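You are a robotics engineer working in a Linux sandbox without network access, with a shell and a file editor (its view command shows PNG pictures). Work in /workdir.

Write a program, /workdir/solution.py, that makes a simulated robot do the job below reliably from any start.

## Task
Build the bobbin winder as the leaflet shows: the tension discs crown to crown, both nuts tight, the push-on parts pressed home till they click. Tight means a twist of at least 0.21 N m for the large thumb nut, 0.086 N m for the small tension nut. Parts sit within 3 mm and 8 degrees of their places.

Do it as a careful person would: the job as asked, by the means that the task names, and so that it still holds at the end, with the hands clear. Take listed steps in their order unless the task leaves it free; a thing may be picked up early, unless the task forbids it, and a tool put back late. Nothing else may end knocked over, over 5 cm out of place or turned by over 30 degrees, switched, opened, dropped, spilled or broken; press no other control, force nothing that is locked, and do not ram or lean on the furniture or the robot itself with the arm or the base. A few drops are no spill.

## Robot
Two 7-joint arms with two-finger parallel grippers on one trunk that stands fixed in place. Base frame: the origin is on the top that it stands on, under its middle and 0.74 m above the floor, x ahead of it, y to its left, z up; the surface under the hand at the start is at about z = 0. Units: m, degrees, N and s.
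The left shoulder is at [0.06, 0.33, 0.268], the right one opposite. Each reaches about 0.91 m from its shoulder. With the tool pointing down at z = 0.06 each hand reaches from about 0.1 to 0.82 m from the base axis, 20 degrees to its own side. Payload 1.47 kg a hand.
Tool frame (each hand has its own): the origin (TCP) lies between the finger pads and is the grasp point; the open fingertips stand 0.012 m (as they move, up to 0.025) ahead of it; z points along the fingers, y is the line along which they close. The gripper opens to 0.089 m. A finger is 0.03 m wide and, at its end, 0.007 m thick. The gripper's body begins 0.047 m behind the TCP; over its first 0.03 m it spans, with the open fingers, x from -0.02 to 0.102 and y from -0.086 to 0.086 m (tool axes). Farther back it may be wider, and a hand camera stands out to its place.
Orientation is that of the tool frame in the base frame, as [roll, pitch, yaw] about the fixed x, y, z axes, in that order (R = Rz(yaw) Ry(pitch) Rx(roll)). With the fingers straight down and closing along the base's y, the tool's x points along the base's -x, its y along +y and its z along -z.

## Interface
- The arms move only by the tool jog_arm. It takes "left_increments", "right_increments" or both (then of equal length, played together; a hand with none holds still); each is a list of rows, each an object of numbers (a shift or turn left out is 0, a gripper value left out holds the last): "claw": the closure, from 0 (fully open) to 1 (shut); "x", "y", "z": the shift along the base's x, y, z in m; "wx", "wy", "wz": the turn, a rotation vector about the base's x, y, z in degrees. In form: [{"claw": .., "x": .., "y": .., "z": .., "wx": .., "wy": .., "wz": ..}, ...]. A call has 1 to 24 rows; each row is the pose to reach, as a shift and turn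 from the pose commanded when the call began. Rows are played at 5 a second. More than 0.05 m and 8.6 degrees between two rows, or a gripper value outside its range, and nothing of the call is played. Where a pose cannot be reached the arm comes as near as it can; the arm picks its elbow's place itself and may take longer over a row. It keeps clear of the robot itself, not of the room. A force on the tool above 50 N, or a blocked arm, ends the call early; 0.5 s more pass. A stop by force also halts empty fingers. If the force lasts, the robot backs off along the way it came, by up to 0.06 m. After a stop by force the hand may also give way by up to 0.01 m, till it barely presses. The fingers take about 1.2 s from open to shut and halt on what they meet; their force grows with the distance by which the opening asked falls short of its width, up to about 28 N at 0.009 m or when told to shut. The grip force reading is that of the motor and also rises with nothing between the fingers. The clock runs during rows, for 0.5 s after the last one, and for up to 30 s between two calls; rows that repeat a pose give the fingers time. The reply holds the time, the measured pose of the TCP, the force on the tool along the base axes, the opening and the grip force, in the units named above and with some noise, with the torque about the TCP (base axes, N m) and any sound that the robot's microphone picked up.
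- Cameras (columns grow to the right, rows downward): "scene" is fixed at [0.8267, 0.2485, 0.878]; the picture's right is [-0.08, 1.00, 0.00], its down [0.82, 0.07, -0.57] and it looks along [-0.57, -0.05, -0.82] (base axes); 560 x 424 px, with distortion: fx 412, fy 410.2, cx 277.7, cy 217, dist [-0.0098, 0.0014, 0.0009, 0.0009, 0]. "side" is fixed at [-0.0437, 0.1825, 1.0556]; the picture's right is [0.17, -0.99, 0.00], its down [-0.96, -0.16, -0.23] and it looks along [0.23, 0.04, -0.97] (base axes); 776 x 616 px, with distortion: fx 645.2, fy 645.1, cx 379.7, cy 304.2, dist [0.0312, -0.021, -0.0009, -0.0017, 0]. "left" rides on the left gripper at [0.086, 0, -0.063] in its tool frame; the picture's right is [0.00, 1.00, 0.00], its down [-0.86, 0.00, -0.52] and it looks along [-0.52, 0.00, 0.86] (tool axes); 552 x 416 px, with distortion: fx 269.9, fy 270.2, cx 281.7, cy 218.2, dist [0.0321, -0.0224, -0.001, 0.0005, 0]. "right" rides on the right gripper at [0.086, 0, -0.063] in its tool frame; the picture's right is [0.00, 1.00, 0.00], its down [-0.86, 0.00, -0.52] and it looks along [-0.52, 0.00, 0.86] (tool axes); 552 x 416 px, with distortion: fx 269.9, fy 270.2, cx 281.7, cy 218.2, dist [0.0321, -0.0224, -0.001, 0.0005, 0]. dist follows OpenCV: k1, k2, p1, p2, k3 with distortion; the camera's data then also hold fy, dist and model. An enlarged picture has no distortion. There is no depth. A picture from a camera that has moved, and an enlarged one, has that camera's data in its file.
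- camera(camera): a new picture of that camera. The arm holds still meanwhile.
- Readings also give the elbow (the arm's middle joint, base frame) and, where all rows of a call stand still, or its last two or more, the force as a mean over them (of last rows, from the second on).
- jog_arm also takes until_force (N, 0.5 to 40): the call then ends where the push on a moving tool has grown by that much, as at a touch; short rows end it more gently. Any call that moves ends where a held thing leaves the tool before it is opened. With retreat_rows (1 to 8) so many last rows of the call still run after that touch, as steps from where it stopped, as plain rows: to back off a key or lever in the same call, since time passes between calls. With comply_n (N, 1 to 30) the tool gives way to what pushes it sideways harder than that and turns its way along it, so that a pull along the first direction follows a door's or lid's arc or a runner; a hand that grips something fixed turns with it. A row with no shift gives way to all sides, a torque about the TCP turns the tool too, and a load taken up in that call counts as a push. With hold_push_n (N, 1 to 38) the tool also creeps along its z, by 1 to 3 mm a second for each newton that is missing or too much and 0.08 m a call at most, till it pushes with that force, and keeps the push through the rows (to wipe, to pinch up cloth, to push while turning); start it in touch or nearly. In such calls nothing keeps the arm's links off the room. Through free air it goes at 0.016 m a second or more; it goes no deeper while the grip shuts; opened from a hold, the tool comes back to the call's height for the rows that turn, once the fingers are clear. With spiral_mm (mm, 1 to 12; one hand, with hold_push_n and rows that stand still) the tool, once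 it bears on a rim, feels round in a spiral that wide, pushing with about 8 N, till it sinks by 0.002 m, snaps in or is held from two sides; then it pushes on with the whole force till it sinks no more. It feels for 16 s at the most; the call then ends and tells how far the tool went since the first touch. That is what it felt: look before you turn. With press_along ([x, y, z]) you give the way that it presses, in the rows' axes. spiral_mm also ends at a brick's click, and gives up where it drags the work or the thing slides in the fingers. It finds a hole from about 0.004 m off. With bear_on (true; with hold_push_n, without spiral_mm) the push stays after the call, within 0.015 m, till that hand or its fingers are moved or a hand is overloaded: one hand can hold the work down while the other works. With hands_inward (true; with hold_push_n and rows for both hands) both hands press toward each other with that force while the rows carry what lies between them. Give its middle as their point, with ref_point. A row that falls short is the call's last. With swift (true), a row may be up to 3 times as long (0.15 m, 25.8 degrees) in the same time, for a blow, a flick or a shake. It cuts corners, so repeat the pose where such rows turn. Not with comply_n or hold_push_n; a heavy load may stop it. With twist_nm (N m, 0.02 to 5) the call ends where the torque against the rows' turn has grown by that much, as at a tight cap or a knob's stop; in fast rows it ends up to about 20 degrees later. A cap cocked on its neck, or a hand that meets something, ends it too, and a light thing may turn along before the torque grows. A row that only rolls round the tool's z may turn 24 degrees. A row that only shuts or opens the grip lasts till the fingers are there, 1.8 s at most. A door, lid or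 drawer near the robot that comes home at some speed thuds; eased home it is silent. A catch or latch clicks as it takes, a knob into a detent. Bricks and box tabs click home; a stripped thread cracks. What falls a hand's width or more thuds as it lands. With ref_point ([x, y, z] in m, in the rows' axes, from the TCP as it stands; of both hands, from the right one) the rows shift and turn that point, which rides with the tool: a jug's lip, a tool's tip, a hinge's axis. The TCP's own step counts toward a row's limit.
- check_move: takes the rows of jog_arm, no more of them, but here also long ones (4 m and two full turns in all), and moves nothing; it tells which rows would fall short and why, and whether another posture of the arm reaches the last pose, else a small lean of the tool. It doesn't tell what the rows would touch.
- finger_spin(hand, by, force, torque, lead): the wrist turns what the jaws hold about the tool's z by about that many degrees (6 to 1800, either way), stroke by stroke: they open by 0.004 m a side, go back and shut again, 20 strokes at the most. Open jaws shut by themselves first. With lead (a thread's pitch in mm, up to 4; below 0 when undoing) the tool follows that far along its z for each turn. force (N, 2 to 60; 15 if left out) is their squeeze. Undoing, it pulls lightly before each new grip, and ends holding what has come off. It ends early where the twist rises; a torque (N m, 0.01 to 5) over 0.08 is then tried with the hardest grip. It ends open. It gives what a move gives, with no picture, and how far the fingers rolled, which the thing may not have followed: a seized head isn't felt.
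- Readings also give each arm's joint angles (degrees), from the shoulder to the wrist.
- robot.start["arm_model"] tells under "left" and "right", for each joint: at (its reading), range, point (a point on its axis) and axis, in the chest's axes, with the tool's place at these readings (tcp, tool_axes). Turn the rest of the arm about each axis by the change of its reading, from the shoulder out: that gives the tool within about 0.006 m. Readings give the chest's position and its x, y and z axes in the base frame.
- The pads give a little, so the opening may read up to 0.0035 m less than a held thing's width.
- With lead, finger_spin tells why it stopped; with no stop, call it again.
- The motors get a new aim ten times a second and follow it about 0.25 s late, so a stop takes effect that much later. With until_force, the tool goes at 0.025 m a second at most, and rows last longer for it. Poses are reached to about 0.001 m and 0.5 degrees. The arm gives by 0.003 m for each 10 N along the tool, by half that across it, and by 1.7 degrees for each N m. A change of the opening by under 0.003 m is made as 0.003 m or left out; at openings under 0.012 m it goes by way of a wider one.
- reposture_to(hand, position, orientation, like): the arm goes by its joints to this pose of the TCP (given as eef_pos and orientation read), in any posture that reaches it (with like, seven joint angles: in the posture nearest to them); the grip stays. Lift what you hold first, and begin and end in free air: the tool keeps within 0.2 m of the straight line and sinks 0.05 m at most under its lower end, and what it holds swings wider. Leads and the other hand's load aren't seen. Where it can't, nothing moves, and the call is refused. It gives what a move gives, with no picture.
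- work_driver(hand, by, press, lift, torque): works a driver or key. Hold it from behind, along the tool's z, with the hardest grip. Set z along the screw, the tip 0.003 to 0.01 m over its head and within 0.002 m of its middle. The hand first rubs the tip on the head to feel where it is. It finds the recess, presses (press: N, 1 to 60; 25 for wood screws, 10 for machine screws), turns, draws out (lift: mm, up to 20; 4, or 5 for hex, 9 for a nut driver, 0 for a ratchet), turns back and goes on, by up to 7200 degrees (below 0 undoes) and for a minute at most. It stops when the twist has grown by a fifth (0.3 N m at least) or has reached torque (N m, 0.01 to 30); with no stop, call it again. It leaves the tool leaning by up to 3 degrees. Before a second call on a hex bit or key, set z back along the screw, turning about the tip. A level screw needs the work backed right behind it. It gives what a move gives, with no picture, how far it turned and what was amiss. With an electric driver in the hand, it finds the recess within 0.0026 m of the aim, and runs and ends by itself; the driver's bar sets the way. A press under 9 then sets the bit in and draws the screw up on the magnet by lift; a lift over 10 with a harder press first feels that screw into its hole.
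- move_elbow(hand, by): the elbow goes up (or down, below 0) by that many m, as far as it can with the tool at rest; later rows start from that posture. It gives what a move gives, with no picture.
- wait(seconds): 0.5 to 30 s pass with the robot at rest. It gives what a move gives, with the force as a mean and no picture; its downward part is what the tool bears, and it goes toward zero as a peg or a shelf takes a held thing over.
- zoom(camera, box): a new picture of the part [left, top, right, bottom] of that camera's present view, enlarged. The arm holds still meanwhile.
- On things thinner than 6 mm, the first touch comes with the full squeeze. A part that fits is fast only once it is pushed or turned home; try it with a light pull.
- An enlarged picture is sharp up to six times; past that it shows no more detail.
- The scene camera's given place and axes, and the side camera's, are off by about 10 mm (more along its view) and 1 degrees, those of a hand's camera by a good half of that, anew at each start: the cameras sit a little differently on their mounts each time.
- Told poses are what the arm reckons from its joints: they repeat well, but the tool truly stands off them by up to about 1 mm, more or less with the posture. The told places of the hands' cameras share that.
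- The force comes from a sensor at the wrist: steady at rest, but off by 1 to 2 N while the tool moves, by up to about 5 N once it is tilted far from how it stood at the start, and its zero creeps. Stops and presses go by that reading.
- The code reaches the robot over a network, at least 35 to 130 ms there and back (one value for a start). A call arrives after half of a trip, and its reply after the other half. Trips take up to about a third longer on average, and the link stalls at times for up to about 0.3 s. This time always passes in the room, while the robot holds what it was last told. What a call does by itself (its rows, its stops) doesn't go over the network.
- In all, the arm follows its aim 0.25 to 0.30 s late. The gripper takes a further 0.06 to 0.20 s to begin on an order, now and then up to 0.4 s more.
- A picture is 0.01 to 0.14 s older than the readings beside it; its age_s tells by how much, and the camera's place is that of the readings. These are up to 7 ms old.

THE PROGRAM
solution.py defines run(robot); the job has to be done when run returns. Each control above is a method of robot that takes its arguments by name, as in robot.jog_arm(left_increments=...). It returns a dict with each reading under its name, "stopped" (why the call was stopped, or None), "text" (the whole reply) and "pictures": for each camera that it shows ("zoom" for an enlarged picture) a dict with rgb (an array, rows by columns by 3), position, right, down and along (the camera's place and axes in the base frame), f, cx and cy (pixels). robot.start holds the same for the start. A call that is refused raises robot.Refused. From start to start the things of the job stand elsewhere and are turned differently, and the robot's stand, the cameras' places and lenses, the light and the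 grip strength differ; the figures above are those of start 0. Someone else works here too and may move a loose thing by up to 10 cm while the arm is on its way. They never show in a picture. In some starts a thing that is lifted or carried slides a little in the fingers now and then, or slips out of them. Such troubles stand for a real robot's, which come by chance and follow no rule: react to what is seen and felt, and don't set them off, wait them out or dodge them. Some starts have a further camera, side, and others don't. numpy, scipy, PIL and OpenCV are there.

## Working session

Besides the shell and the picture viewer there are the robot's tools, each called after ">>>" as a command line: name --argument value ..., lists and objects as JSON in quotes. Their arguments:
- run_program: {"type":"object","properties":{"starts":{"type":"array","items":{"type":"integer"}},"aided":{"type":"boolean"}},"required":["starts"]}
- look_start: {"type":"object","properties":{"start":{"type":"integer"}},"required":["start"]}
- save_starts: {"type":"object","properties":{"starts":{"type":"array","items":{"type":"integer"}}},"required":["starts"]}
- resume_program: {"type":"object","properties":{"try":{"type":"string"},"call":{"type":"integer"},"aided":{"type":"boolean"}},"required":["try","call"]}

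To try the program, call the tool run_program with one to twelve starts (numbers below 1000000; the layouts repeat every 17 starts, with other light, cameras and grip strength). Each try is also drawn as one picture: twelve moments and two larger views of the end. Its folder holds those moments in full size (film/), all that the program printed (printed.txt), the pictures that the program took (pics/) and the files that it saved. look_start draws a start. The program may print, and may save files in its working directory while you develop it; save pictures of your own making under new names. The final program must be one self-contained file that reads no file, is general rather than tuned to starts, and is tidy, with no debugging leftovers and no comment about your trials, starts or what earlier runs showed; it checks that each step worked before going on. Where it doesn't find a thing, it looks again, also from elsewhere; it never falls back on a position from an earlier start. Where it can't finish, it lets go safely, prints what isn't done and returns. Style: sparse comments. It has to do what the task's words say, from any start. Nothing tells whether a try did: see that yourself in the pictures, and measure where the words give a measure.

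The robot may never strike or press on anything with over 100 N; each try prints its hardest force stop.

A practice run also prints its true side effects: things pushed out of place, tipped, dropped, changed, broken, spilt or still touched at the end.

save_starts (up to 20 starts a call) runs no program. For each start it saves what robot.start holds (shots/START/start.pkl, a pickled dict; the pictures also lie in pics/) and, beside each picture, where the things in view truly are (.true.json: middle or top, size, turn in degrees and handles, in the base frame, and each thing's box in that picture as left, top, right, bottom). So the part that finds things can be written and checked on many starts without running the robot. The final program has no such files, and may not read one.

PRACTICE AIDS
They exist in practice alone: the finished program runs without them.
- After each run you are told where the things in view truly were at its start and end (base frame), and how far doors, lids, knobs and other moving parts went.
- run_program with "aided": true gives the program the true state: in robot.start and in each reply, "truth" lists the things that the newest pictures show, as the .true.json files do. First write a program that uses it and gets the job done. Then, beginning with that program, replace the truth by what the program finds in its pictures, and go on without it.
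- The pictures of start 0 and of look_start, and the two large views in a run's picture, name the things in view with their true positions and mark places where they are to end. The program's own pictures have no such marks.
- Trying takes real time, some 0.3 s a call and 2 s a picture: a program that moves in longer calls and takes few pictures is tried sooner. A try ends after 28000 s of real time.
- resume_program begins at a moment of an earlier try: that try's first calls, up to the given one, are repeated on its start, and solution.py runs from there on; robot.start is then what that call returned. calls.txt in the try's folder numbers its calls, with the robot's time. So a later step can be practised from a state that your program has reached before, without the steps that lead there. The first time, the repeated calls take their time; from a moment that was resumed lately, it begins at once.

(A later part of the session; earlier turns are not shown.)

```bash
cd /workdir; cat src/60_job.py
```

```text
# ---------------------------------------------------------------- building

def common_shift(view, bodies, hiding):
    """How far from their reckoned places the picture shows these bodies, all together."""
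    return fit(lambda x: [(view, solid, moved(pose, x)) for solid, pose in bodies], np.zeros(3), [1, 1, 0.4],
               [2, 1.2, 0.7, 0.5], hiding)


class Job(Picker):
    """Puts the parts on, one after the other."""

    def __init__(self, robot):
        super().__init__(robot)
        self.fast, self.pressed, self.misses, self.turns = {}, set(), 0, 0

    def host_of(self, name):
        """The body that a part goes onto, with its pose on the plate."""
        host = PARTS[name].host
        if host == 'crank pin':
            return CRANK_PIN, crank_of(self.built['wheel'])
        if host in FIXTURES:
            return FIXTURES[host], on_plate(np.eye(4), host)
        return PARTS[host].solid, self.built[host]

    def home(self, name):
        """A part's place on the plate."""
        return self.host_of(name)[1] @ frame(PARTS[name].seat * Z)

    def assembly(self, hand):
        parts = [body for name, pose in self.built.items() for body in bodies_of(name, hand.plate @ pose)]
        return plate_bodies(hand.plate) + parts

    def detour(self, name):
        """How far aside a part has to come down: an arm's foot may overhang the place of the wheel's rim."""
        axle = place_of(on_plate(self.plate, 'axle'))
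        away = min(((axle - hand.foot - place_of(BULGE.pose)) * [1, 1, 0] for hand in self.hands), key=norm)
        overlap = BULGE.rounding + WHEEL.radius - norm(away)
        return unit(away) * min(overlap + 1, 3.7) * (name == 'wheel' and overlap > 0)

    def goal_of(self, name):
        part, home = PARTS[name], moved(self.plate @ self.home(name), self.detour(name))
        rise = max(part.way + 28 + 35 * self.detour(name).any(), CARRY_HEIGHT - home[2, 3])
        lifts = (0,) if name in NUTS else np.arange(0, min(part.way - 4, 37), 2)
        return Goal(home[None] if name == 'wheel' else spun(home), rise, lifts, () if name in NUTS else LEANS)

    def measure_home(self, hand, name):
        """Sees where the part in the hand has to go: by its host, or else by all that stands round it."""
        part, home, (solid, host) = PARTS[name], hand.plate @ self.home(name), self.host_of(name)
        host, tip = hand.plate @ host, apply(home, (part.way - 6 * (solid is not HOLE)) * Z)
        view = self.zoom(hand, tip, 34)
        held = bodies_of(name, view.tool @ hand.grip)
        others = [body for body in self.assembly(hand) if not np.allclose(body[1], host)] + held
        may_lean = part.host == 'spool pin'
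        solid, reach = (PIN_TIP, 6) if may_lean else (solid, 3)

        def host_at(x):
            if may_lean:
                return shifted(host, np.r_[0, 0, 0, np.degrees([-x[1], x[0], 0]) / solid.height])
            return moved(host, (*x, 0))

        def merit(x, slack=0.25):
            return view.support(solid, host_at(x), others, slack)[0] - 0.09 * norm(x) / reach

        starts = sorted(np.mgrid[-reach:reach + 1.0, -reach:reach + 1.0].reshape(2, -1).T, key=lambda x: -merit(x, 0.7))
        x = max((fit(lambda x: [(view, solid, host_at(x))], start, [1.5, 1.5], [1.2, 0.7, 0.4, 0.3], others)
                 for start in (*starts[:5], np.zeros(2))), key=merit)
        share, length = view.support(solid, host_at(x), others)
        #L log('HOME', name, x, '%.2f %.0f' % (share, length))
        if share > 0.45 and length > 12:
            sight = unit(tip - view.eye)
            if abs(sight[2]) < 0.4:  # a level view tells nothing about the distance
                x = x - unit(sight[:2]) * (unit(sight[:2]) @ x)
            if may_lean:
                self.built[part.host] = inverse(hand.plate) @ host_at(x)
            return host_at(x) @ inverse(host) @ home
        return moved(home, common_shift(self.zoom(hand, tip, 140), self.assembly(hand), held))

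    def tool_for(self, hand, pose):
        """The tool's pose that brings the held part to a pose with the least turn."""
        now = hand.aim @ hand.grip
        if hand.held != 'wheel':
            pose = frame(place_of(pose), np.degrees(np.cross(axis_of(now), axis_of(pose)))) @ moved(now, -place_of(now))
        return pose @ inverse(hand.grip)

    def carry(self, hand, name):
        """Brings the held part over its host; returns how far above its seat the fingers have to let it go."""
        for _ in range(3):
            option = self.reach(self.place_options(hand, name, hand.grip, hand.held_width, self.goal_of(name)))
            if option is None:
                break
            if not self.measure_grip(hand):
                return option.tag[1]
        self.set_down(hand)
        raise Trouble(f'the {name} cannot be put on as it was held')

    def put_on(self, hand, name):
        lift, way, snaps = self.carry(hand, name), PARTS[name].way, self.snaps
        aside = apply(frame(turn=137 * self.misses * Z), 1.1 * bool(self.misses) * X)
        home = moved(self.measure_home(hand, name), aside)
        target, detour = self.tool_for(hand, home), self.detour(name)

        def limit(height):
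            if name in (*NUTS, 'knob'):
                return 7
            if height > way - 1.2:
                return 9
            return 38 if name in PUSH_ON else 5 if height < 1.5 else 36 if name in SNUG else 12

        floor = way - 4 if name in NUTS else lift if lift else -14 if name == 'spool pin' else -2.5
        if detour.any():
            self.jog(hand, moved(target, detour + 44 * Z), step=15)
            self.ease(hand, moved(target, detour), moved(home, detour), 8, lambda height: 5, 0, 32)
        elif self.jog(hand, moved(target, (way + 6) * axis_of(home)), step=5, until_force=6):
            self.jog(hand, raised(hand.aim, 4))
        height = self.ease(hand, target, home, floor, limit, 3, way - 3)
        #L log('EASED', name, 'h %.2f' % height, 'way', way, 'lift', lift, 'snaps', self.snaps - snaps)
        if height > way - (0.7 if name in NUTS else 3) and self.snaps == snaps:
            self.misses += 1
            if self.misses % 3 == 0:
                self.withdraw(hand)
                self.set_down(hand)
            raise Trouble(f'the {name} would not go on')
        self.built[name] = self.home(name)
        if name in NUTS:
            self.screw_down(hand, name)
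        elif self.snaps > snaps:
            self.fast[name] = 'clicked'
        self.let_go(hand, hand.width)
        self.sort_out()

    def screw_down(self, hand, name):
        """Spins a nut down its thread, then turns it on with the hardest grip while feeling the twist."""
        pitch, least = NUTS[name]
        hand.empty()
        for _ in range(5):
            reply = self.call('finger_spin', hand=hand.side, by=1800, force=15, torque=1.3 * least, lead=pitch)
            hand.aim = hand.pose
            if reply['stopped'] or hand.pose[2, 3] < self.tool_height(hand, name, 0) - 3:
                break
        if 'no room' in (reply['stopped'] or ''):
            self.spin_in_short_strokes(hand, name)
        elif not self.can_jog(hand, hand.aim @ frame(turn=45 * Z)):
            self.jog(hand, self.roll_limit(hand, -1))
        self.call('wait', seconds=1)
        rest, twists = hand.torque[2], [0]
        self.jog(hand, hand.aim, 0, dwell=2)
        while len(twists) < 20 and max(twists) < 1.45 * least:
            self.jog(hand, hand.aim @ frame(turn=2.2 * Z), dwell=2)
            twists.append(hand.torque[2] - rest)
        #L log('TWISTS', name, np.array(twists), 'over seat %.1f' % (hand.pose[2, 3] - self.tool_height(hand, name, 0)))
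        if max(twists) > 1.2 * least:
            self.fast[name] = f'tight at {max(twists):.2f} N m'

    def roll_limit(self, hand, sense):
        """How far one way, up to 45 degrees, the hand can roll about its own axis."""
        turns = (turn for turn in range(48, 3, -3) if self.can_jog(hand, hand.aim @ frame(turn=sense * turn * Z)))
        return hand.aim @ frame(turn=sense * (next(turns, 3) - 3) * Z)

    def spin_in_short_strokes(self, hand, name):
        """Turns a nut down where the wrist has little room to roll."""
        (pitch, least), width = NUTS[name], PARTS[name].holds[0].width + 6
        self.set_jaws(hand, width)
        self.jog(hand, raised(hand.aim, self.tool_height(hand, name, 1) - hand.aim[2, 3]), step=4, until_force=4)
        start, end = self.roll_limit(hand, -1), self.roll_limit(hand, 1)
        stroke = norm(turn_between(start, end))
        self.jog(hand, start)
        for _ in range(int(360 * PARTS[name].way / pitch / stroke) if stroke > 12 else 0):
            self.set_jaws(hand, 0)
            tight = self.jog(hand, end, twist_nm=least)
            self.set_jaws(hand, width)
            self.jog(hand, start)
            if tight:
                break

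    def tool_height(self, hand, name, gap):
        """The height of a hand that holds a part from above, this far over its seat."""
        hold = PARTS[name].holds[0]
        return (hand.plate @ self.home(name))[2, 3] + gap + hold.height - hold.depth + tip_reach(hold.width)

    def stand_over(self, name, tips, width, rise, yaws=YAWS):
        """Brings a hand over a part on its host; returns it and the pose with its tips that far above the seat."""
        options = []
        for hand in self.ready_hands():
            at = apply(hand.plate @ self.home(name), tips * Z) + tip_reach(width) * Z
            options += self.options(hand, [moved(downward(yaw), at) for yaw in yaws], width, rise,
                                    hand is not self.busy, near=(name, PARTS[name].host), held=('unseen',))
        option = self.reach(options)
        if option is None:
            raise Trouble(f'no hand gets over the {name}')
        return option.hand, option.pose

    def press(self, name, gap):
        """Presses a part home from above with the fingertips."""
        solid, snaps = PARTS[name].solid, self.snaps
        width = solid.bore + min(solid.bore + 2, solid.radius - 2) if solid.bore else 0

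        def limit(height):
            return 40 if name in PUSH_ON else 36 if height > 1.5 else 8

        self.pressed.add(name)
        hand, target = self.stand_over(name, solid.height, width, gap + 45)
        self.jog(hand, raised(target, gap + 7))
        tips = frame(apply(target, tip_reach(hand.width) * Z))
        self.ease(hand, target, tips, -6, limit, 0, gap + 2)
        #L log('PRESSED', name, 'h %.2f' % (hand.pose - target)[2, 3], 'snaps', self.snaps - snaps)
        if self.snaps > snaps:
            self.fast[name] = 'clicked'
        self.withdraw(hand)
        self.set_jaws(hand, 2 * solid.radius + 10)

    def screw_again(self, name, gap):
        hold = PARTS[name].holds[0]
        hand, target = self.stand_over(name, gap + hold.height - hold.depth, hold.width + 8, 45)
        if self.jog(hand, target, step=4, until_force=4):
            raise Trouble(f'the fingers do not get round the {name}')
        self.screw_down(hand, name)
        self.let_go(hand, hand.width)

    def seen_on_host(self, hand, view, name):
        """The pose on its host that suits a picture of the part best, as a change from its place, and how well."""
        part, home = PARTS[name], hand.plate @ self.home(name)
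        others = [(solid, pose) for solid, pose in self.assembly(hand) if solid is not part.solid]
        shift = common_shift(view, others, [(part.solid, home)])
        home, others = moved(home, shift), [(solid, moved(pose, shift)) for solid, pose in others]

        def share(x, slack=0.6):
            return view.support(part.solid, shifted(home, np.array(x, float)), others, slack)[0]

        def fitted(starts):
            x = fit(lambda x: [(view, part.solid, shifted(home, x))], max(starts, key=share), [0.4, 0.4, 1, 3, 3, 1],
                    [1.2, 0.7, 0.4], others)
            return x, share(x, 0.25)

        tilts = np.arange(-6, 6.1, 1.2) if name == 'spool pin' else [0]
        x, score = fitted([(0, 0, z, a, b, 0) for z in (0, 1) for a in tilts for b in tilts])
        if score < 0.6:
            tilts = (-12, 0, 12) if part.solid.height < part.solid.radius else [0]
            higher = fitted([(*z * axis_of(home), a, b, 0) for z in np.arange(1, part.way + 2)
                             for a in tilts for b in tilts])
            x, score = higher if higher[1] > score + 0.12 else (x, score)
        #L log('CHECK', name, x, '%.2f' % score)
        return x, score

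    def check_seat(self, name):
        """Sees how far a part stands above its seat, from other sides if need be."""
        part, hand, crowding = PARTS[name], self.busy, 0
        span, way = 22 + 1.1 * size_of(name), part.way
        middle = middle_of(name, self.plate @ self.home(name))
        near = norm((place_of(hand.pose) - middle)[:2]) < 40 and hand.pose[2, 3] < middle[2] + 150
        for count in range(0 if near else 1, 4):
            if count == 0:
                view = self.zoom(hand, middle, span)
            else:
                hand, view = self.look(self.ready_hands(), middle + way / 2 * Z, 150 + way, span + way,
                                       yaw_costs=crowding, skip=(name, part.host))
                if view is None:
                    break
            crowding = crowding + 5 * np.cos(np.radians(YAWS - heading(view.eye - middle)) / 2) ** 4
            x, score = self.seen_on_host(hand, view, name)
            if score > 0.5:
                if name == 'spool pin':
                    leaning = shifted(hand.plate @ self.home(name), x * [0, 0, 0, 1, 1, 0])
                    self.built[name] = inverse(hand.plate) @ leaning
                return x[2]
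        del self.built[name]
        self.fast.pop(name, None)
        self.last_seen[name] = middle
        self.sort_out()
        raise Trouble(f'the {name} is not in its place')

    def secure(self, name):
        """Tells whether a part is home and fast, and works at it if it is not."""
        gap = self.check_seat(name)
        drags = name in ('bush', 'wheel') and name not in self.pressed  # the nut would drag a proud one round
        proud = gap > (1.1 if drags else 2.4) and name != 'felt'  # the spool takes the felt down with it
        if proud or name in (*PUSH_ON, *NUTS) and name not in self.fast:
            (self.screw_again if name in NUTS else self.press)(name, gap)
        elif name == 'knob' and self.turns < 9 and abs(heading(self.built['wheel'][:, 0])) > 2.5 + self.turns / 2:
            self.turn_wheel()
        else:
            return True
        return False

    def find_crank(self):
        """Sees how the wheel stands, by its crank pin or by the knob on that."""
        centre = apply(self.plate @ self.built['wheel'], 20 * Z)
        toward = heading(self.plate[:3, :3] @ self.built['wheel'][:3, 0])
        hand, view = self.look(self.ready_hands(), centre, 200, 140, skip=('axle', *self.built),
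                               yaw_costs=self.random.uniform(0, 1.5, len(YAWS)) - np.cos(np.radians(YAWS - toward)))
        if view is None:
            raise Trouble('the wheel cannot be seen')
        wheel = hand.plate @ self.built['wheel']
        others = [body for body in self.assembly(hand) if body[0] not in (WHEEL, CRANK_PIN, KNOB)]
        wheel = shifted(wheel, fit(lambda x: [(view, WHEEL, shifted(wheel, x))], np.zeros(6), [1, 1, 0.5, 2, 2, 0.1],
                                   [2.5, 1.5, 0.7, 0.4], others))
        bare, capped = find_on_crank(view, wheel, CRANK_PIN), find_on_crank(view, wheel, KNOB, (0, 3, 6, 9, 12))
        score, wheel = max(bare, capped, key=lambda found: found[0])
        #L log('WHEEL', place_of(inverse(hand.plate) @ wheel), 'tilt %.1f bare %.2f capped %.2f angle %.1f' % (tilt_of(wheel), bare[0], capped[0], heading((inverse(hand.plate) @ wheel)[:, 0])))
        if score > 10:
            self.built['wheel'] = inverse(moved(hand.plate, common_shift(view, others, [(WHEEL, wheel)]))) @ wheel
            if capped[0] > bare[0]:
                self.built['knob'] = self.home('knob')
                self.forget(middle_of('knob', self.pose_of('knob')), 14)
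        self.sort_out()

    def turn_wheel(self):
        """Leads the knob between the open jaws toward the spindle, where the leaflet shows it."""
        self.turns += 1
        angle, slack = heading(self.built['wheel'][:, 0]), 3
        yaws = heading(self.plate[:, 0]) + angle + np.array([0, 180])
        hand, target = self.stand_over('knob', 25, 2 * (KNOB.radius + slack), 35, yaws)
        axle = place_of(hand.plate @ self.built['wheel'])
        turn = -np.clip(angle, -40, 40) - np.sign(angle) * np.degrees((slack + 2.3) / CRANK_RADIUS)
        if not self.jog(hand, target, step=4, until_force=4):
            self.jog(hand, frame(axle, turn * Z) @ frame(-axle) @ target, step=3, dwell=1, until_force=25)
        self.let_go(hand, hand.width)

    def take_off(self, name):
        """Lifts a part off its host again and puts it on the bench."""
        hold = PARTS[name].holds[0]
        if name in self.built:
            hand, target = self.stand_over(name, hold.height - hold.depth, hold.width + 11, PARTS[name].way + 28)
            try:
                self.grasp(hand, name, hand.plate @ self.built.pop(name), hold, target)
            except Trouble:
                self.back_off(name)
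                self.built[name] = self.home(name)
                self.check_seat(name)
                raise
        if self.busy.held:
            self.set_down(self.busy)

    def back_off(self, name):
        """Clears the hand after a mishap; a part that was lost over its host may have fallen onto it."""
        hand = self.busy
        if hand.held:
            return self.withdraw(hand)
        self.let_go(hand, max(hand.width, PARTS[name].holds[-1].width + 3))

    def build(self, name):
        """Keeps at a part till it is seen to be home."""
        self.misses, self.pressed, self.things['met'], trouble = 0, set(), [], f'the {name} does not come home'
        for _ in range(16):
            try:
                if name == 'knob' and not self.busy.held:
                    self.find_crank()
                if name in self.built:
                    if self.secure(name):
                        return
                    continue
                if not self.busy.held:
                    self.fetch(name, self.goal_of(name))
                try:
                    self.put_on(self.busy, name)
                except Trouble:
                    astray = self.last_seen[name] - place_of(self.plate @ self.home(name))
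                    if not self.busy.held and norm(astray[:2]) < 25:
                        self.built[name] = self.home(name)
                    raise
            except Trouble as mishap:
                trouble = str(mishap)
                print(f'Mishap: {trouble}.')
                #L log('MISHAP', TR['t'], trouble)
                self.back_off(name)
        raise Impasse(trouble)

    def leave(self):
        """Puts down whatever is still held and takes the hands up."""
        for hand in self.hands:
            if hand.held:
                self.withdraw(hand)
                self.set_down(hand)
        if self.built:
            self.look([self.busy], apply(self.plate, 30 * Z), 340, 260, skip=PARTS)


def run(robot):
    job, todo = Job(robot), list(PARTS)
    #L TR['job'] = job
    try:
        job.survey()
        #L log('LOOSE', {n: round(g.score) for n, g in job.loose.items()})
        while todo:
            #L TR['tag'] = todo[0]; log('=====', todo[0], TR['t'], time.process_time())
            if job.detour(todo[0]).any():
                print("On its bush the wheel cannot pass the arm's foot, so the bush comes off and goes in after it.")
                todo.insert(1, 'bush')
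                retried(job.take_off, 'bush')
            job.build(todo[0])
            del todo[0]
        print('The bobbin winder is built:', ', '.join(f'{name} {how}' for name, how in job.fast.items()))
    except Exception as reason:
        #L log('PRINT TRACE', __import__('traceback').format_exc())
        print(f'Stopped: {reason}. Not done:', ', '.join(todo))
    try:
        job.leave()
    except (Trouble, Impasse) as reason:
        print(f'The hands could not be cleared: {reason}.')
```

```bash
cd /workdir; ls runs/060_start123; n=$(grep -n "CHECK wheel \[-0.62" runs/060_start123/log.txt | head -1 | cut -d: -f1); echo $n; sed -n "$((n-32)),$((n+14))p" runs/060_start123/log.txt | cut -c1-260
```

```text
calls.txt
film
film.png
log.txt
out.pkl
pics
printed.txt
solution.py
815
  [563.6] jog_arm right_increments:2r:x=-5.63 y=0.20 z=-2.00 wx=0.20 wy=-0.03 wz=-0.19 -> [116.8 221.4  57.8] w31.9 F [ 0.  -0.1 -2.4]   | right hand out of reach, approached as far as the arm can: row 1 (row 1: the arm would meet the other arm; short by 0.006
   ease h 3.68 off [0.04 2.62] F [-0.1  0.   0. ] drift [-3.   0.3] rot [-0.2   0.03  0.19] w 31.9 
  [564.4] jog_arm right_increments:2r:x=-5.63 y=0.22 z=-2.00 wx=0.20 wy=-0.03 wz=-0.19 -> [116.8 221.4  57.8] w31.9 F [-0.1 -0.2 -2.5]   | right hand out of reach, approached as far as the arm can: row 1 (row 1: the arm would meet the other arm; short by 0.006
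   ease h 3.68 off [0.04 2.62] F [-0.2 -0.1 -0.1] drift [-3.    0.31] rot [-0.2   0.03  0.19] w 31.9 
  [565.1] jog_arm right_increments:2r:x=-5.63 y=0.22 z=-2.00 wx=0.20 wy=-0.03 wz=-0.19 -> [116.8 221.5  57.8] w31.9 F [ 0.  -0.4 -2.4]   | right hand out of reach, approached as far as the arm can: row 1 (row 1: the arm would meet the other arm; short by 0.006
   ease h 3.68 off [-0.06  2.62] F [-0.1 -0.3  0. ] drift [-3.    0.32] rot [-0.2   0.03  0.19] w 31.9 
  [565.9] jog_arm right_increments:2r:x=-5.63 y=0.05 z=-2.00 wx=0.20 wy=-0.03 wz=-0.19 -> [116.8 221.5  57.8] w31.9 F [-0.4 -0.4 -2.3]   | right hand out of reach, approached as far as the arm can: row 1 (row 1: the arm would meet the other arm; short by 0.006
   ease h 3.68 off [-0.06  2.62] F [-0.5 -0.3  0.1] drift [-3.    0.25] rot [-0.2   0.03  0.19] w 31.9 
  [566.7] jog_arm right_increments:2r:x=-5.64 y=-0.04 z=-2.00 wx=0.20 wy=-0.03 wz=-0.18 -> [116.8 221.5  57.8] w31.9 F [ 0.1 -0.3 -2.4]   | right hand out of reach, approached as far as the arm can: row 1 (row 1: the arm would meet the other arm; short by 0.00
   ease h 3.68 off [-0.06  2.62] F [ 0.  -0.2  0. ] drift [-3.    0.18] rot [-0.2   0.03  0.19] w 31.9 
  [567.5] jog_arm right_increments:2r:x=-5.63 y=-0.07 z=-2.00 wx=0.20 wy=-0.03 wz=-0.19 -> [116.8 221.4  57.8] w31.9 F [ 0.  -0.2 -2.7]   | right hand out of reach, approached as far as the arm can: row 1 (row 1: the arm would meet the other arm; short by 0.00
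   ease h 3.68 off [0.04 2.62] F [-0.1 -0.1 -0.3] drift [-3.    0.12] rot [-0.2   0.03  0.19] w 31.9 
  [568.3] jog_arm right_increments:2r:x=-5.63 y=0.03 z=-2.00 wx=0.20 wy=-0.03 wz=-0.19 -> [116.8 221.4  57.8] w31.9 F [ 0.1 -0.2 -2.4]   | right hand out of reach, approached as far as the arm can: row 1 (row 1: the arm would meet the other arm; short by 0.006
   ease h 3.68 off [0.04 2.62] F [ 0.  -0.1  0. ] drift [-3.    0.12] rot [-0.2   0.03  0.19] w 31.9 
  [569.1] jog_arm right_increments:2r:x=-5.63 y=0.03 z=-2.00 wx=0.20 wy=-0.03 wz=-0.19 -> [116.8 221.4  57.8] w31.9 F [ 0.  -0.2 -2.2]   | right hand out of reach, approached as far as the arm can: row 1 (row 1: the arm would meet the other arm; short by 0.006
   ease h 3.68 off [0.04 2.62] F [-0.1 -0.1  0.2] drift [-3.    0.13] rot [-0.2   0.03  0.19] w 31.9 
  [569.9] jog_arm right_increments:2r:x=-5.64 z=-2.00 wx=0.19 wy=-0.03 wz=-0.18 -> [116.8 221.4  57.8] w31.9 F [-0.1 -0.1 -2.5]   | right hand out of reach, approached as far as the arm can: row 1 (row 1: the arm would meet the other arm; short by 0.006 m and 
   ease h 3.68 off [0.04 2.62] F [-0.2  0.  -0.1] drift [-3.    0.13] rot [-0.2   0.03  0.19] w 31.9 
  [570.7] jog_arm right_increments:2r:x=-5.63 y=0.05 z=-2.00 wx=0.20 wy=-0.03 wz=-0.19 -> [116.8 221.5  57.8] w31.9 F [ 0.  -0.2 -2.4]   | right hand out of reach, approached as far as the arm can: row 1 (row 1: the arm would meet the other arm; short by 0.006
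   ease h 3.68 off [-0.06  2.62] F [-0.1 -0.1  0. ] drift [-3.    0.15] rot [-0.2   0.03  0.19] w 31.9 
  [571.4] jog_arm right_increments:2r:x=-5.63 y=-0.09 z=-2.00 wx=0.20 wy=-0.03 wz=-0.19 -> [116.8 221.5  57.8] w31.9 F [ 0.  -0.3 -2.3]   | right hand out of reach, approached as far as the arm can: row 1 (row 1: the arm would meet the other arm; short by 0.00
   ease h 3.68 off [-0.06  2.62] F [-0.1 -0.2  0.1] drift [-3.   0.1] rot [-0.2   0.03  0.19] w 31.9 
  [572.2] jog_arm right_increments:2r:x=-5.64 y=-0.17 z=-2.00 wx=0.20 wy=-0.03 wz=-0.18 -> [115.6 221.7  56.6] w31.9 F [ 0.  -0.1 -2.3]   | right hand out of reach, approached as far as the arm can: row 1 (row 1: the arm would meet the other arm; short by 0.00
   ease h 2.48 off [-0.27  1.42] F [-0.1  0.   0.1] drift [-3.    0.04] rot [-0.2   0.03  0.19] w 31.9 
  [573.2] jog_arm right_increments:2r:x=-4.44 y=-0.51 z=-2.00 wx=0.20 wy=-0.03 wz=-0.18 -> [111.5 222.2  55. ] w31.9 F [ 0.1 -0.3 -2.4]   | 
   ease h 0.88 off [-1.09 -2.61] F [ 0.  -0.2  0. ] drift [-3.   -0.09] rot [ 0.32 -0.09 -0.32] w 31.9 
  [574.2] jog_arm right_increments:2r:x=1.31 y=-0.54 z=-2.00 wx=0.00 wy=-0.00 wz=-0.00 -> [112.4 221.1  54.3] w31.9 F [0.  0.6 0.4]   | 
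EASED wheel h 0.88 way 23.9 lift 0.0 snaps 0
  [575.4] jog_arm right_increments:2r:claw=0.55 -> [112.5 220.6  53.1] w39.5 F [-0.2  0.2  0.3]   | 
  [576.2] jog_arm right_increments:3r:z=88.80 -> [112.5 220.6  57.8] w39.5 F [0.  0.1 0.2]   | right hand out of reach, approached as far as the arm can: row 1 (row 1: the arm would meet the other arm; short by 0.025 m and 0.0 degrees)
  [577.2] wait seconds:0.5 -> [112.4 220.7  57.8] w39.5 F [0.  0.3 0.2]   | 
  view 113 right at [115. 221.  24.] 143.0
CHECK wheel [-0.62  0.29  1.13 -0.44 -0.49  0.01] 0.64
  [579.0] jog_arm right_increments:2r:claw=0.79 -> [112.4 220.7  57.8] w31.9 F [0.3 0.3 0.3]   | 
  [581.2] reposture_to hand:right like:[58, 20, 11, 110, -46, 53, 21] -> [172.6 207.1  73.6] w18.2 F [ 2.1 -0.7  0.4] dq 63.0 stopped (right hand): the held thing left the tool; the commanded pose is now the measured | 
  [582.0] jog_arm right_increments:1r:x=-36.31 y=10.11 z=-13.40 -> [138.7 217.8  62. ] w18.6 F [ 4.6 -0.2  1.4]   | right hand out of reach, approached as far as the arm can: row 1 (row 1: the arm would meet the other arm; short by 0.004 m and 0.0 degrees)
PRINT Mishap: the arm met something.
MISHAP 582.0 the arm met something
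  [584.0] jog_arm right_increments:2r:claw=0.52 -> [138.  218.4  61.9] w42.9 F [-0.2 -0.5  0.1]   | 
  [585.1] jog_arm right_increments:3r:z=81.20 -> [135.5 217.  142.3] w42.9 F [-0.1 -0.3 -0.3]   | 
  [586.2] wait seconds:0.5 -> [135.5 217.1 142.5] w42.9 F [-0.1 -0.3 -0.2]   | 
  view 114 right at [115. 221.  24.] 143.0
CHECK wheel [-0.05  0.01  0.44  0.09 -0.05 -0.  ] 0.37
  [591.5] reposture_to hand:left like:[69, -52, -33, 115, -27, 110, 38] -> [330.  330.  420.7] w88.9 F [ 0.5 -0.1 -0.2] dq 2.0  | 
  [592.8] reposture_to hand:right like:[85, 21, -3, 82, 0, 83, 88] -> [135.6 216.6 262.6] w42.9 F [-0.4 -0.7 -0.3] dq 1.0  | 
  [597.4] reposture_to hand:right like:[73, 21, -1, 71, 18, 93, -108] -> [155.7 220.7 342.8] w42.9 F [-0.2 -0.9  0.1] dq 4.0  | 
  [598.8] reposture_to hand:right like:[74, 27, 0, 99, 20, 61, -117] -> [156.1 221.1 121.9] w42.9 F [ 0.2 -0.5  0.1] dq 1.0  | 
```

```bash
cd /workdir; grep -n "=====\|HOME wheel\|EASED\|reposture_to hand:left\|MISHAP" runs/060_start123/log.txt | cut -c1-220 | head -70
```

```text
3:  [8.5] reposture_to hand:left like:[-56, -46, 42, 111, 10, 117, 17] -> [291.2 292.4 408.7] w88.9 F [-0.1 -0.2 -0.2] dq 3.0  | 
4:  [9.6] reposture_to hand:left like:[-56, -46, 38, 127, 28, 110, 4] -> [303.4 272.3 321.2] w88.9 F [-0.1  0.   0.1] dq 2.0  | 
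8:  [14.5] reposture_to hand:left like:[62, -45, 0, 135, 0, 90, -118] -> [175.8 110.1 344. ] w88.9 F [ 0.1 -0.1  0.1] dq 0.0  | 
11:  [17.2] reposture_to hand:left like:[74, -63, 0, 157, 0, 86, -121] -> [111.  150.8 252.1] w88.9 F [ 0.  -0.3  0.1] dq 1.0  | 
14:  [21.1] reposture_to hand:left like:[70, -76, 0, 167, 0, 89, -20] -> [111.8 190.4 212.4] w88.9 F [0.  0.  0.2] dq 1.0  | 
17:  [25.3] reposture_to hand:left like:[77, -51, 0, 165, 0, 67, 92] -> [111.  110.4 181.8] w88.9 F [ 0.  -0.1 -0.1] dq 3.0  | 
20:  [28.2] reposture_to hand:left like:[109, -89, -39, 177, -39, 92, 77] -> [112.  182.7 137. ] w88.9 F [0.  0.  0.2] dq 6.0  | 
23:  [31.6] reposture_to hand:left like:[78, -40, 0, 167, 0, 53, 153] -> [110.7  85.7 136.5] w88.9 F [0. 0. 0.] dq 4.0  | 
26:  [37.2] reposture_to hand:left like:[111, -74, -39, 173, -38, 79, -28] -> [111.3 150.3 136.8] w88.9 F [ 0.1 -0.1  0. ] dq 3.0  | 
29:  [41.8] reposture_to hand:left like:[69, -52, -33, 115, -27, 110, -52] -> [329.9 330.3 420.2] w88.9 F [ 0.1 -0.1 -0.2] dq 3.0  | 
33:  [47.3] reposture_to hand:left like:[101, -32, -40, 113, -20, 92, -70] -> [314.7  75.1 380. ] w88.9 F [-0.2  0.   0.1] dq 4.0  | 
39:  [57.6] reposture_to hand:left like:[86, -32, -40, 113, -20, 92, -70] -> [371.7 148.8 379.1] w88.9 F [-0.1 -0.1 -0.1] dq 1.0  | 
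43:  [63.8] reposture_to hand:left like:[99, -52, -33, 115, -27, 110, -52] -> [293.9 195.1 419.9] w88.9 F [-0.1 -0.2  0. ] dq 4.0  | 
59:  [89.2] reposture_to hand:left like:[69, -52, -33, 115, -27, 110, -52] -> [330.2 330.6 420.3] w88.9 F [-0.1 -0.2 -0.2] dq 3.0  | 
151:  [112.2] reposture_to hand:left like:[21, -60, 0, 156, 0, 84, -99] -> [245.6 260.4 252.3] w88.9 F [-0.1 -0.2  0.1] dq 1.0  | 
163:  [118.6] reposture_to hand:left like:[22, -43, -1, 111, -1, 113, -98] -> [246.1 260.1 473.1] w88.9 F [-0.3 -0.3 -0.2] dq 1.0  | 
164:  [121.5] reposture_to hand:left like:[133, -31, 0, 104, 0, 107, -137] -> [-125.3  129.   472.1] w88.9 F [ 0.  -0.3 -0.2] dq 2.0  | 
165:  [123.1] reposture_to hand:left like:[133, -41, 0, 148, 0, 73, -137] -> [-125.4  128.6  252.1] w88.9 F [-0.1 -0.2  0.1] dq 2.0  | 
190:  [128.3] reposture_to hand:left like:[121, -71, 35, 151, 33, 95, -58] -> [-161.5  325.4  252.7] w88.9 F [ 0.2 -0.3  0. ] dq 1.0  | 
203:  [132.3] reposture_to hand:left like:[74, -65, 1, 137, 16, 84, -16] -> [ 58.1  94.1 435.2] w88.9 F [-0.1 -0.1  0. ] dq 1.0  | 
204:  [134.0] reposture_to hand:left like:[41, -18, 0, 132, 0, 67, 11] -> [346.2  81.5 252.7] w88.9 F [ 0.1 -0.2 -0.1] dq 0.0  | 
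210:  [140.4] reposture_to hand:left like:[96, -9, 0, 123, 0, 66, 111] -> [ 11.4 -94.6 252.8] w88.9 F [ 0.1  0.  -0.1] dq 2.0  | 
215:  [144.9] reposture_to hand:left like:[-7, -78, -33, 153, -33, 101, 23] -> [135.6 512.1 253.1] w88.9 F [0.2 0.  0.1] dq 3.0  | 
223:===== bush 145.9 23.453373628
225:  [157.8] reposture_to hand:left like:[-35, -27, 0, 164, 0, 69, 1] -> [193.6 421.4  99.9] w27.0 F [0.3 0.2 0. ] dq 0.0  | 
239:  [170.7] reposture_to hand:left like:[55, -39, 0, 169, 4, 77, 5] -> [120.2 214.8 117.1] w15.6 F [ 0.2  0.  -0.3] dq 2.0  | 
267:EASED bush h -0.42 way 38 lift 0.0 snaps 0
273:===== spindle 188.6 32.577035051
275:  [193.0] reposture_to hand:left like:[67, -73, -28, 139, -29, 109, 48] -> [260.6 330.4 329.8] w23.6 F [ 0.3 -0.2 -0.4] dq 5.0  | 
322:EASED spindle h -0.35 way 13.5 lift 0.0 snaps 0
328:===== tyre 229.7 35.608447936
392:EASED tyre h -2.68 way 19.9 lift 0.0 snaps 0
441:===== bobbin 312.7 49.985286262
443:  [321.4] reposture_to hand:left like:[12, -42, -40, 168, -28, 63, 20] -> [240.7 413.4  96.1] w23.6 F [ 0.3 -0.2  0. ] dq 2.0  | 
455:MISHAP 331.0 the fingers missed the bobbin
458:  [335.6] reposture_to hand:left like:[-40, -56, 0, 155, 0, 81, 65] -> [223.5 468.1 253.1] w30.8 F [ 0.4 -0.3 -0.1] dq 0.0  | 
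471:  [343.4] reposture_to hand:left like:[24, -52, -33, 115, -27, 110, 38] -> [250.8 520.7 420.3] w88.9 F [ 0.1 -0.2 -0.1] dq 3.0  | 
487:  [360.2] reposture_to hand:left like:[69, -52, -33, 115, -27, 110, 38] -> [329.6 329.2 420.1] w88.9 F [ 0.3 -0.1 -0.1] dq 2.0  | 
520:EASED bobbin h -0.68 way 13.9 lift 0.0 snaps 0
526:===== wheel 385.4 60.864969339
528:  [387.2] reposture_to hand:left like:[84, -52, -33, 115, -27, 110, 38] -> [320.9 259.7 419.9] w88.9 F [ 0.4 -0.3  0.2] dq 5.0  | 
539:  [400.5] reposture_to hand:left like:[86, -32, -40, 113, -20, 92, 20] -> [371.9 149.9 379.9] w88.9 F [ 0.5  0.2 -0.1] dq 3.0  | 
573:  [445.8] reposture_to hand:left like:[69, -52, -33, 115, -27, 110, 38] -> [330.3 330.4 419.5] w88.9 F [ 0.4 -0.2 -0.2] dq 3.0  | 
581:MISHAP 454.6 the wheel cannot be put on as it was held
617:  [486.4] reposture_to hand:left like:[84, -52, -33, 115, -27, 110, 38] -> [320.7 259.8 419.9] w88.9 F [ 0.6 -0.2  0. ] dq 5.0  | 
624:HOME wheel [0. 0.] 0.00 0
810:EASED wheel h 0.88 way 23.9 lift 0.0 snaps 0
820:MISHAP 582.0 the arm met something
826:  [591.5] reposture_to hand:left like:[69, -52, -33, 115, -27, 110, 38] -> [330.  330.  420.7] w88.9 F [ 0.5 -0.1 -0.2] dq 2.0  | 
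840:  [619.2] reposture_to hand:left like:[99, -52, -33, 115, -27, 110, 38] -> [294.1 196.  420.2] w88.9 F [ 0.3 -0.1 -0.1] dq 6.0  | 
848:MISHAP 629.1 the wheel is not in its place
850:  [636.4] reposture_to hand:left like:[84, -52, -33, 115, -27, 110, 38] -> [320.6 259.9 419.6] w88.9 F [ 0.4 -0.2  0. ] dq 3.0  | 
895:MISHAP 670.3 the wheel could not be measured
898:  [679.0] reposture_to hand:left like:[99, -52, -33, 115, -27, 110, 38] -> [294.1 195.5 419.9] w88.9 F [ 0.5  0.1 -0.1] dq 6.0  | 
940:MISHAP 705.6 the fingers missed the wheel
945:  [716.2] reposture_to hand:left like:[135, -53, 0, 157, -9, 91, -29] -> [-22.6 190.8 222.7] w88.9 F [ 0.3 -0.1 -0.2] dq 2.0  | 
971:  [742.6] reposture_to hand:left like:[132, -48, 2, 132, -9, 111, -34] -> [-22.4 190.6 363.9] w88.9 F [ 0.5 -0.2  0.2] dq 4.0  | 
972:  [744.4] reposture_to hand:left like:[87, -44, 2, 103, -19, 105, -54] -> [141.4 109.1 556.6] w88.9 F [ 0.6  0.  -0.3] dq 3.0  | 
973:  [746.0] reposture_to hand:left like:[84, -52, -33, 115, -27, 110, -52] -> [321.5 260.3 419.5] w88.9 F [ 0.3 -0.4 -0.1] dq 3.0  | 
980:  [751.8] reposture_to hand:left like:[99, -52, -33, 115, -27, 110, -52] -> [293.8 194.7 420. ] w88.9 F [ 0.4  0.  -0.4] dq 4.0  | 
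989:MISHAP 759.3 the wheel could not be measured
1030:MISHAP 805.3 the wheel cannot be put on as it was held
1032:  [810.0] reposture_to hand:left like:[69, -52, -33, 115, -27, 110, -142] -> [330.3 330.1 420. ] w88.9 F [ 0.4  0.1 -0.2] dq 1.0  | 
1082:HOME wheel [0. 0.] 0.00 0
1116:EASED wheel h 0.24 way 23.9 lift 0.0 snaps 0
1122:===== bush 918.6 217.098544066
1124:  [947.3] reposture_to hand:left like:[99, -52, -33, 115, -27, 110, -142] -> [293.4 195.7 420.1] w88.9 F [ 0.4  0.2 -0.3] dq 2.0  | 
1175:EASED bush h 18.23 way 38 lift 18.0 snaps 0
1187:  [988.7] reposture_to hand:left like:[84, -52, -33, 115, -27, 110, -142] -> [321.  261.3 419.4] w88.9 F [ 0.3  0.5 -0.4] dq 2.0  | 
1247:  [1026.9] reposture_to hand:left like:[99, -52, -33, 115, -27, 110, -52] -> [293.8 195.6 419.5] w88.9 F [ 0.3  0.3 -0.3] dq 4.0  | 
```

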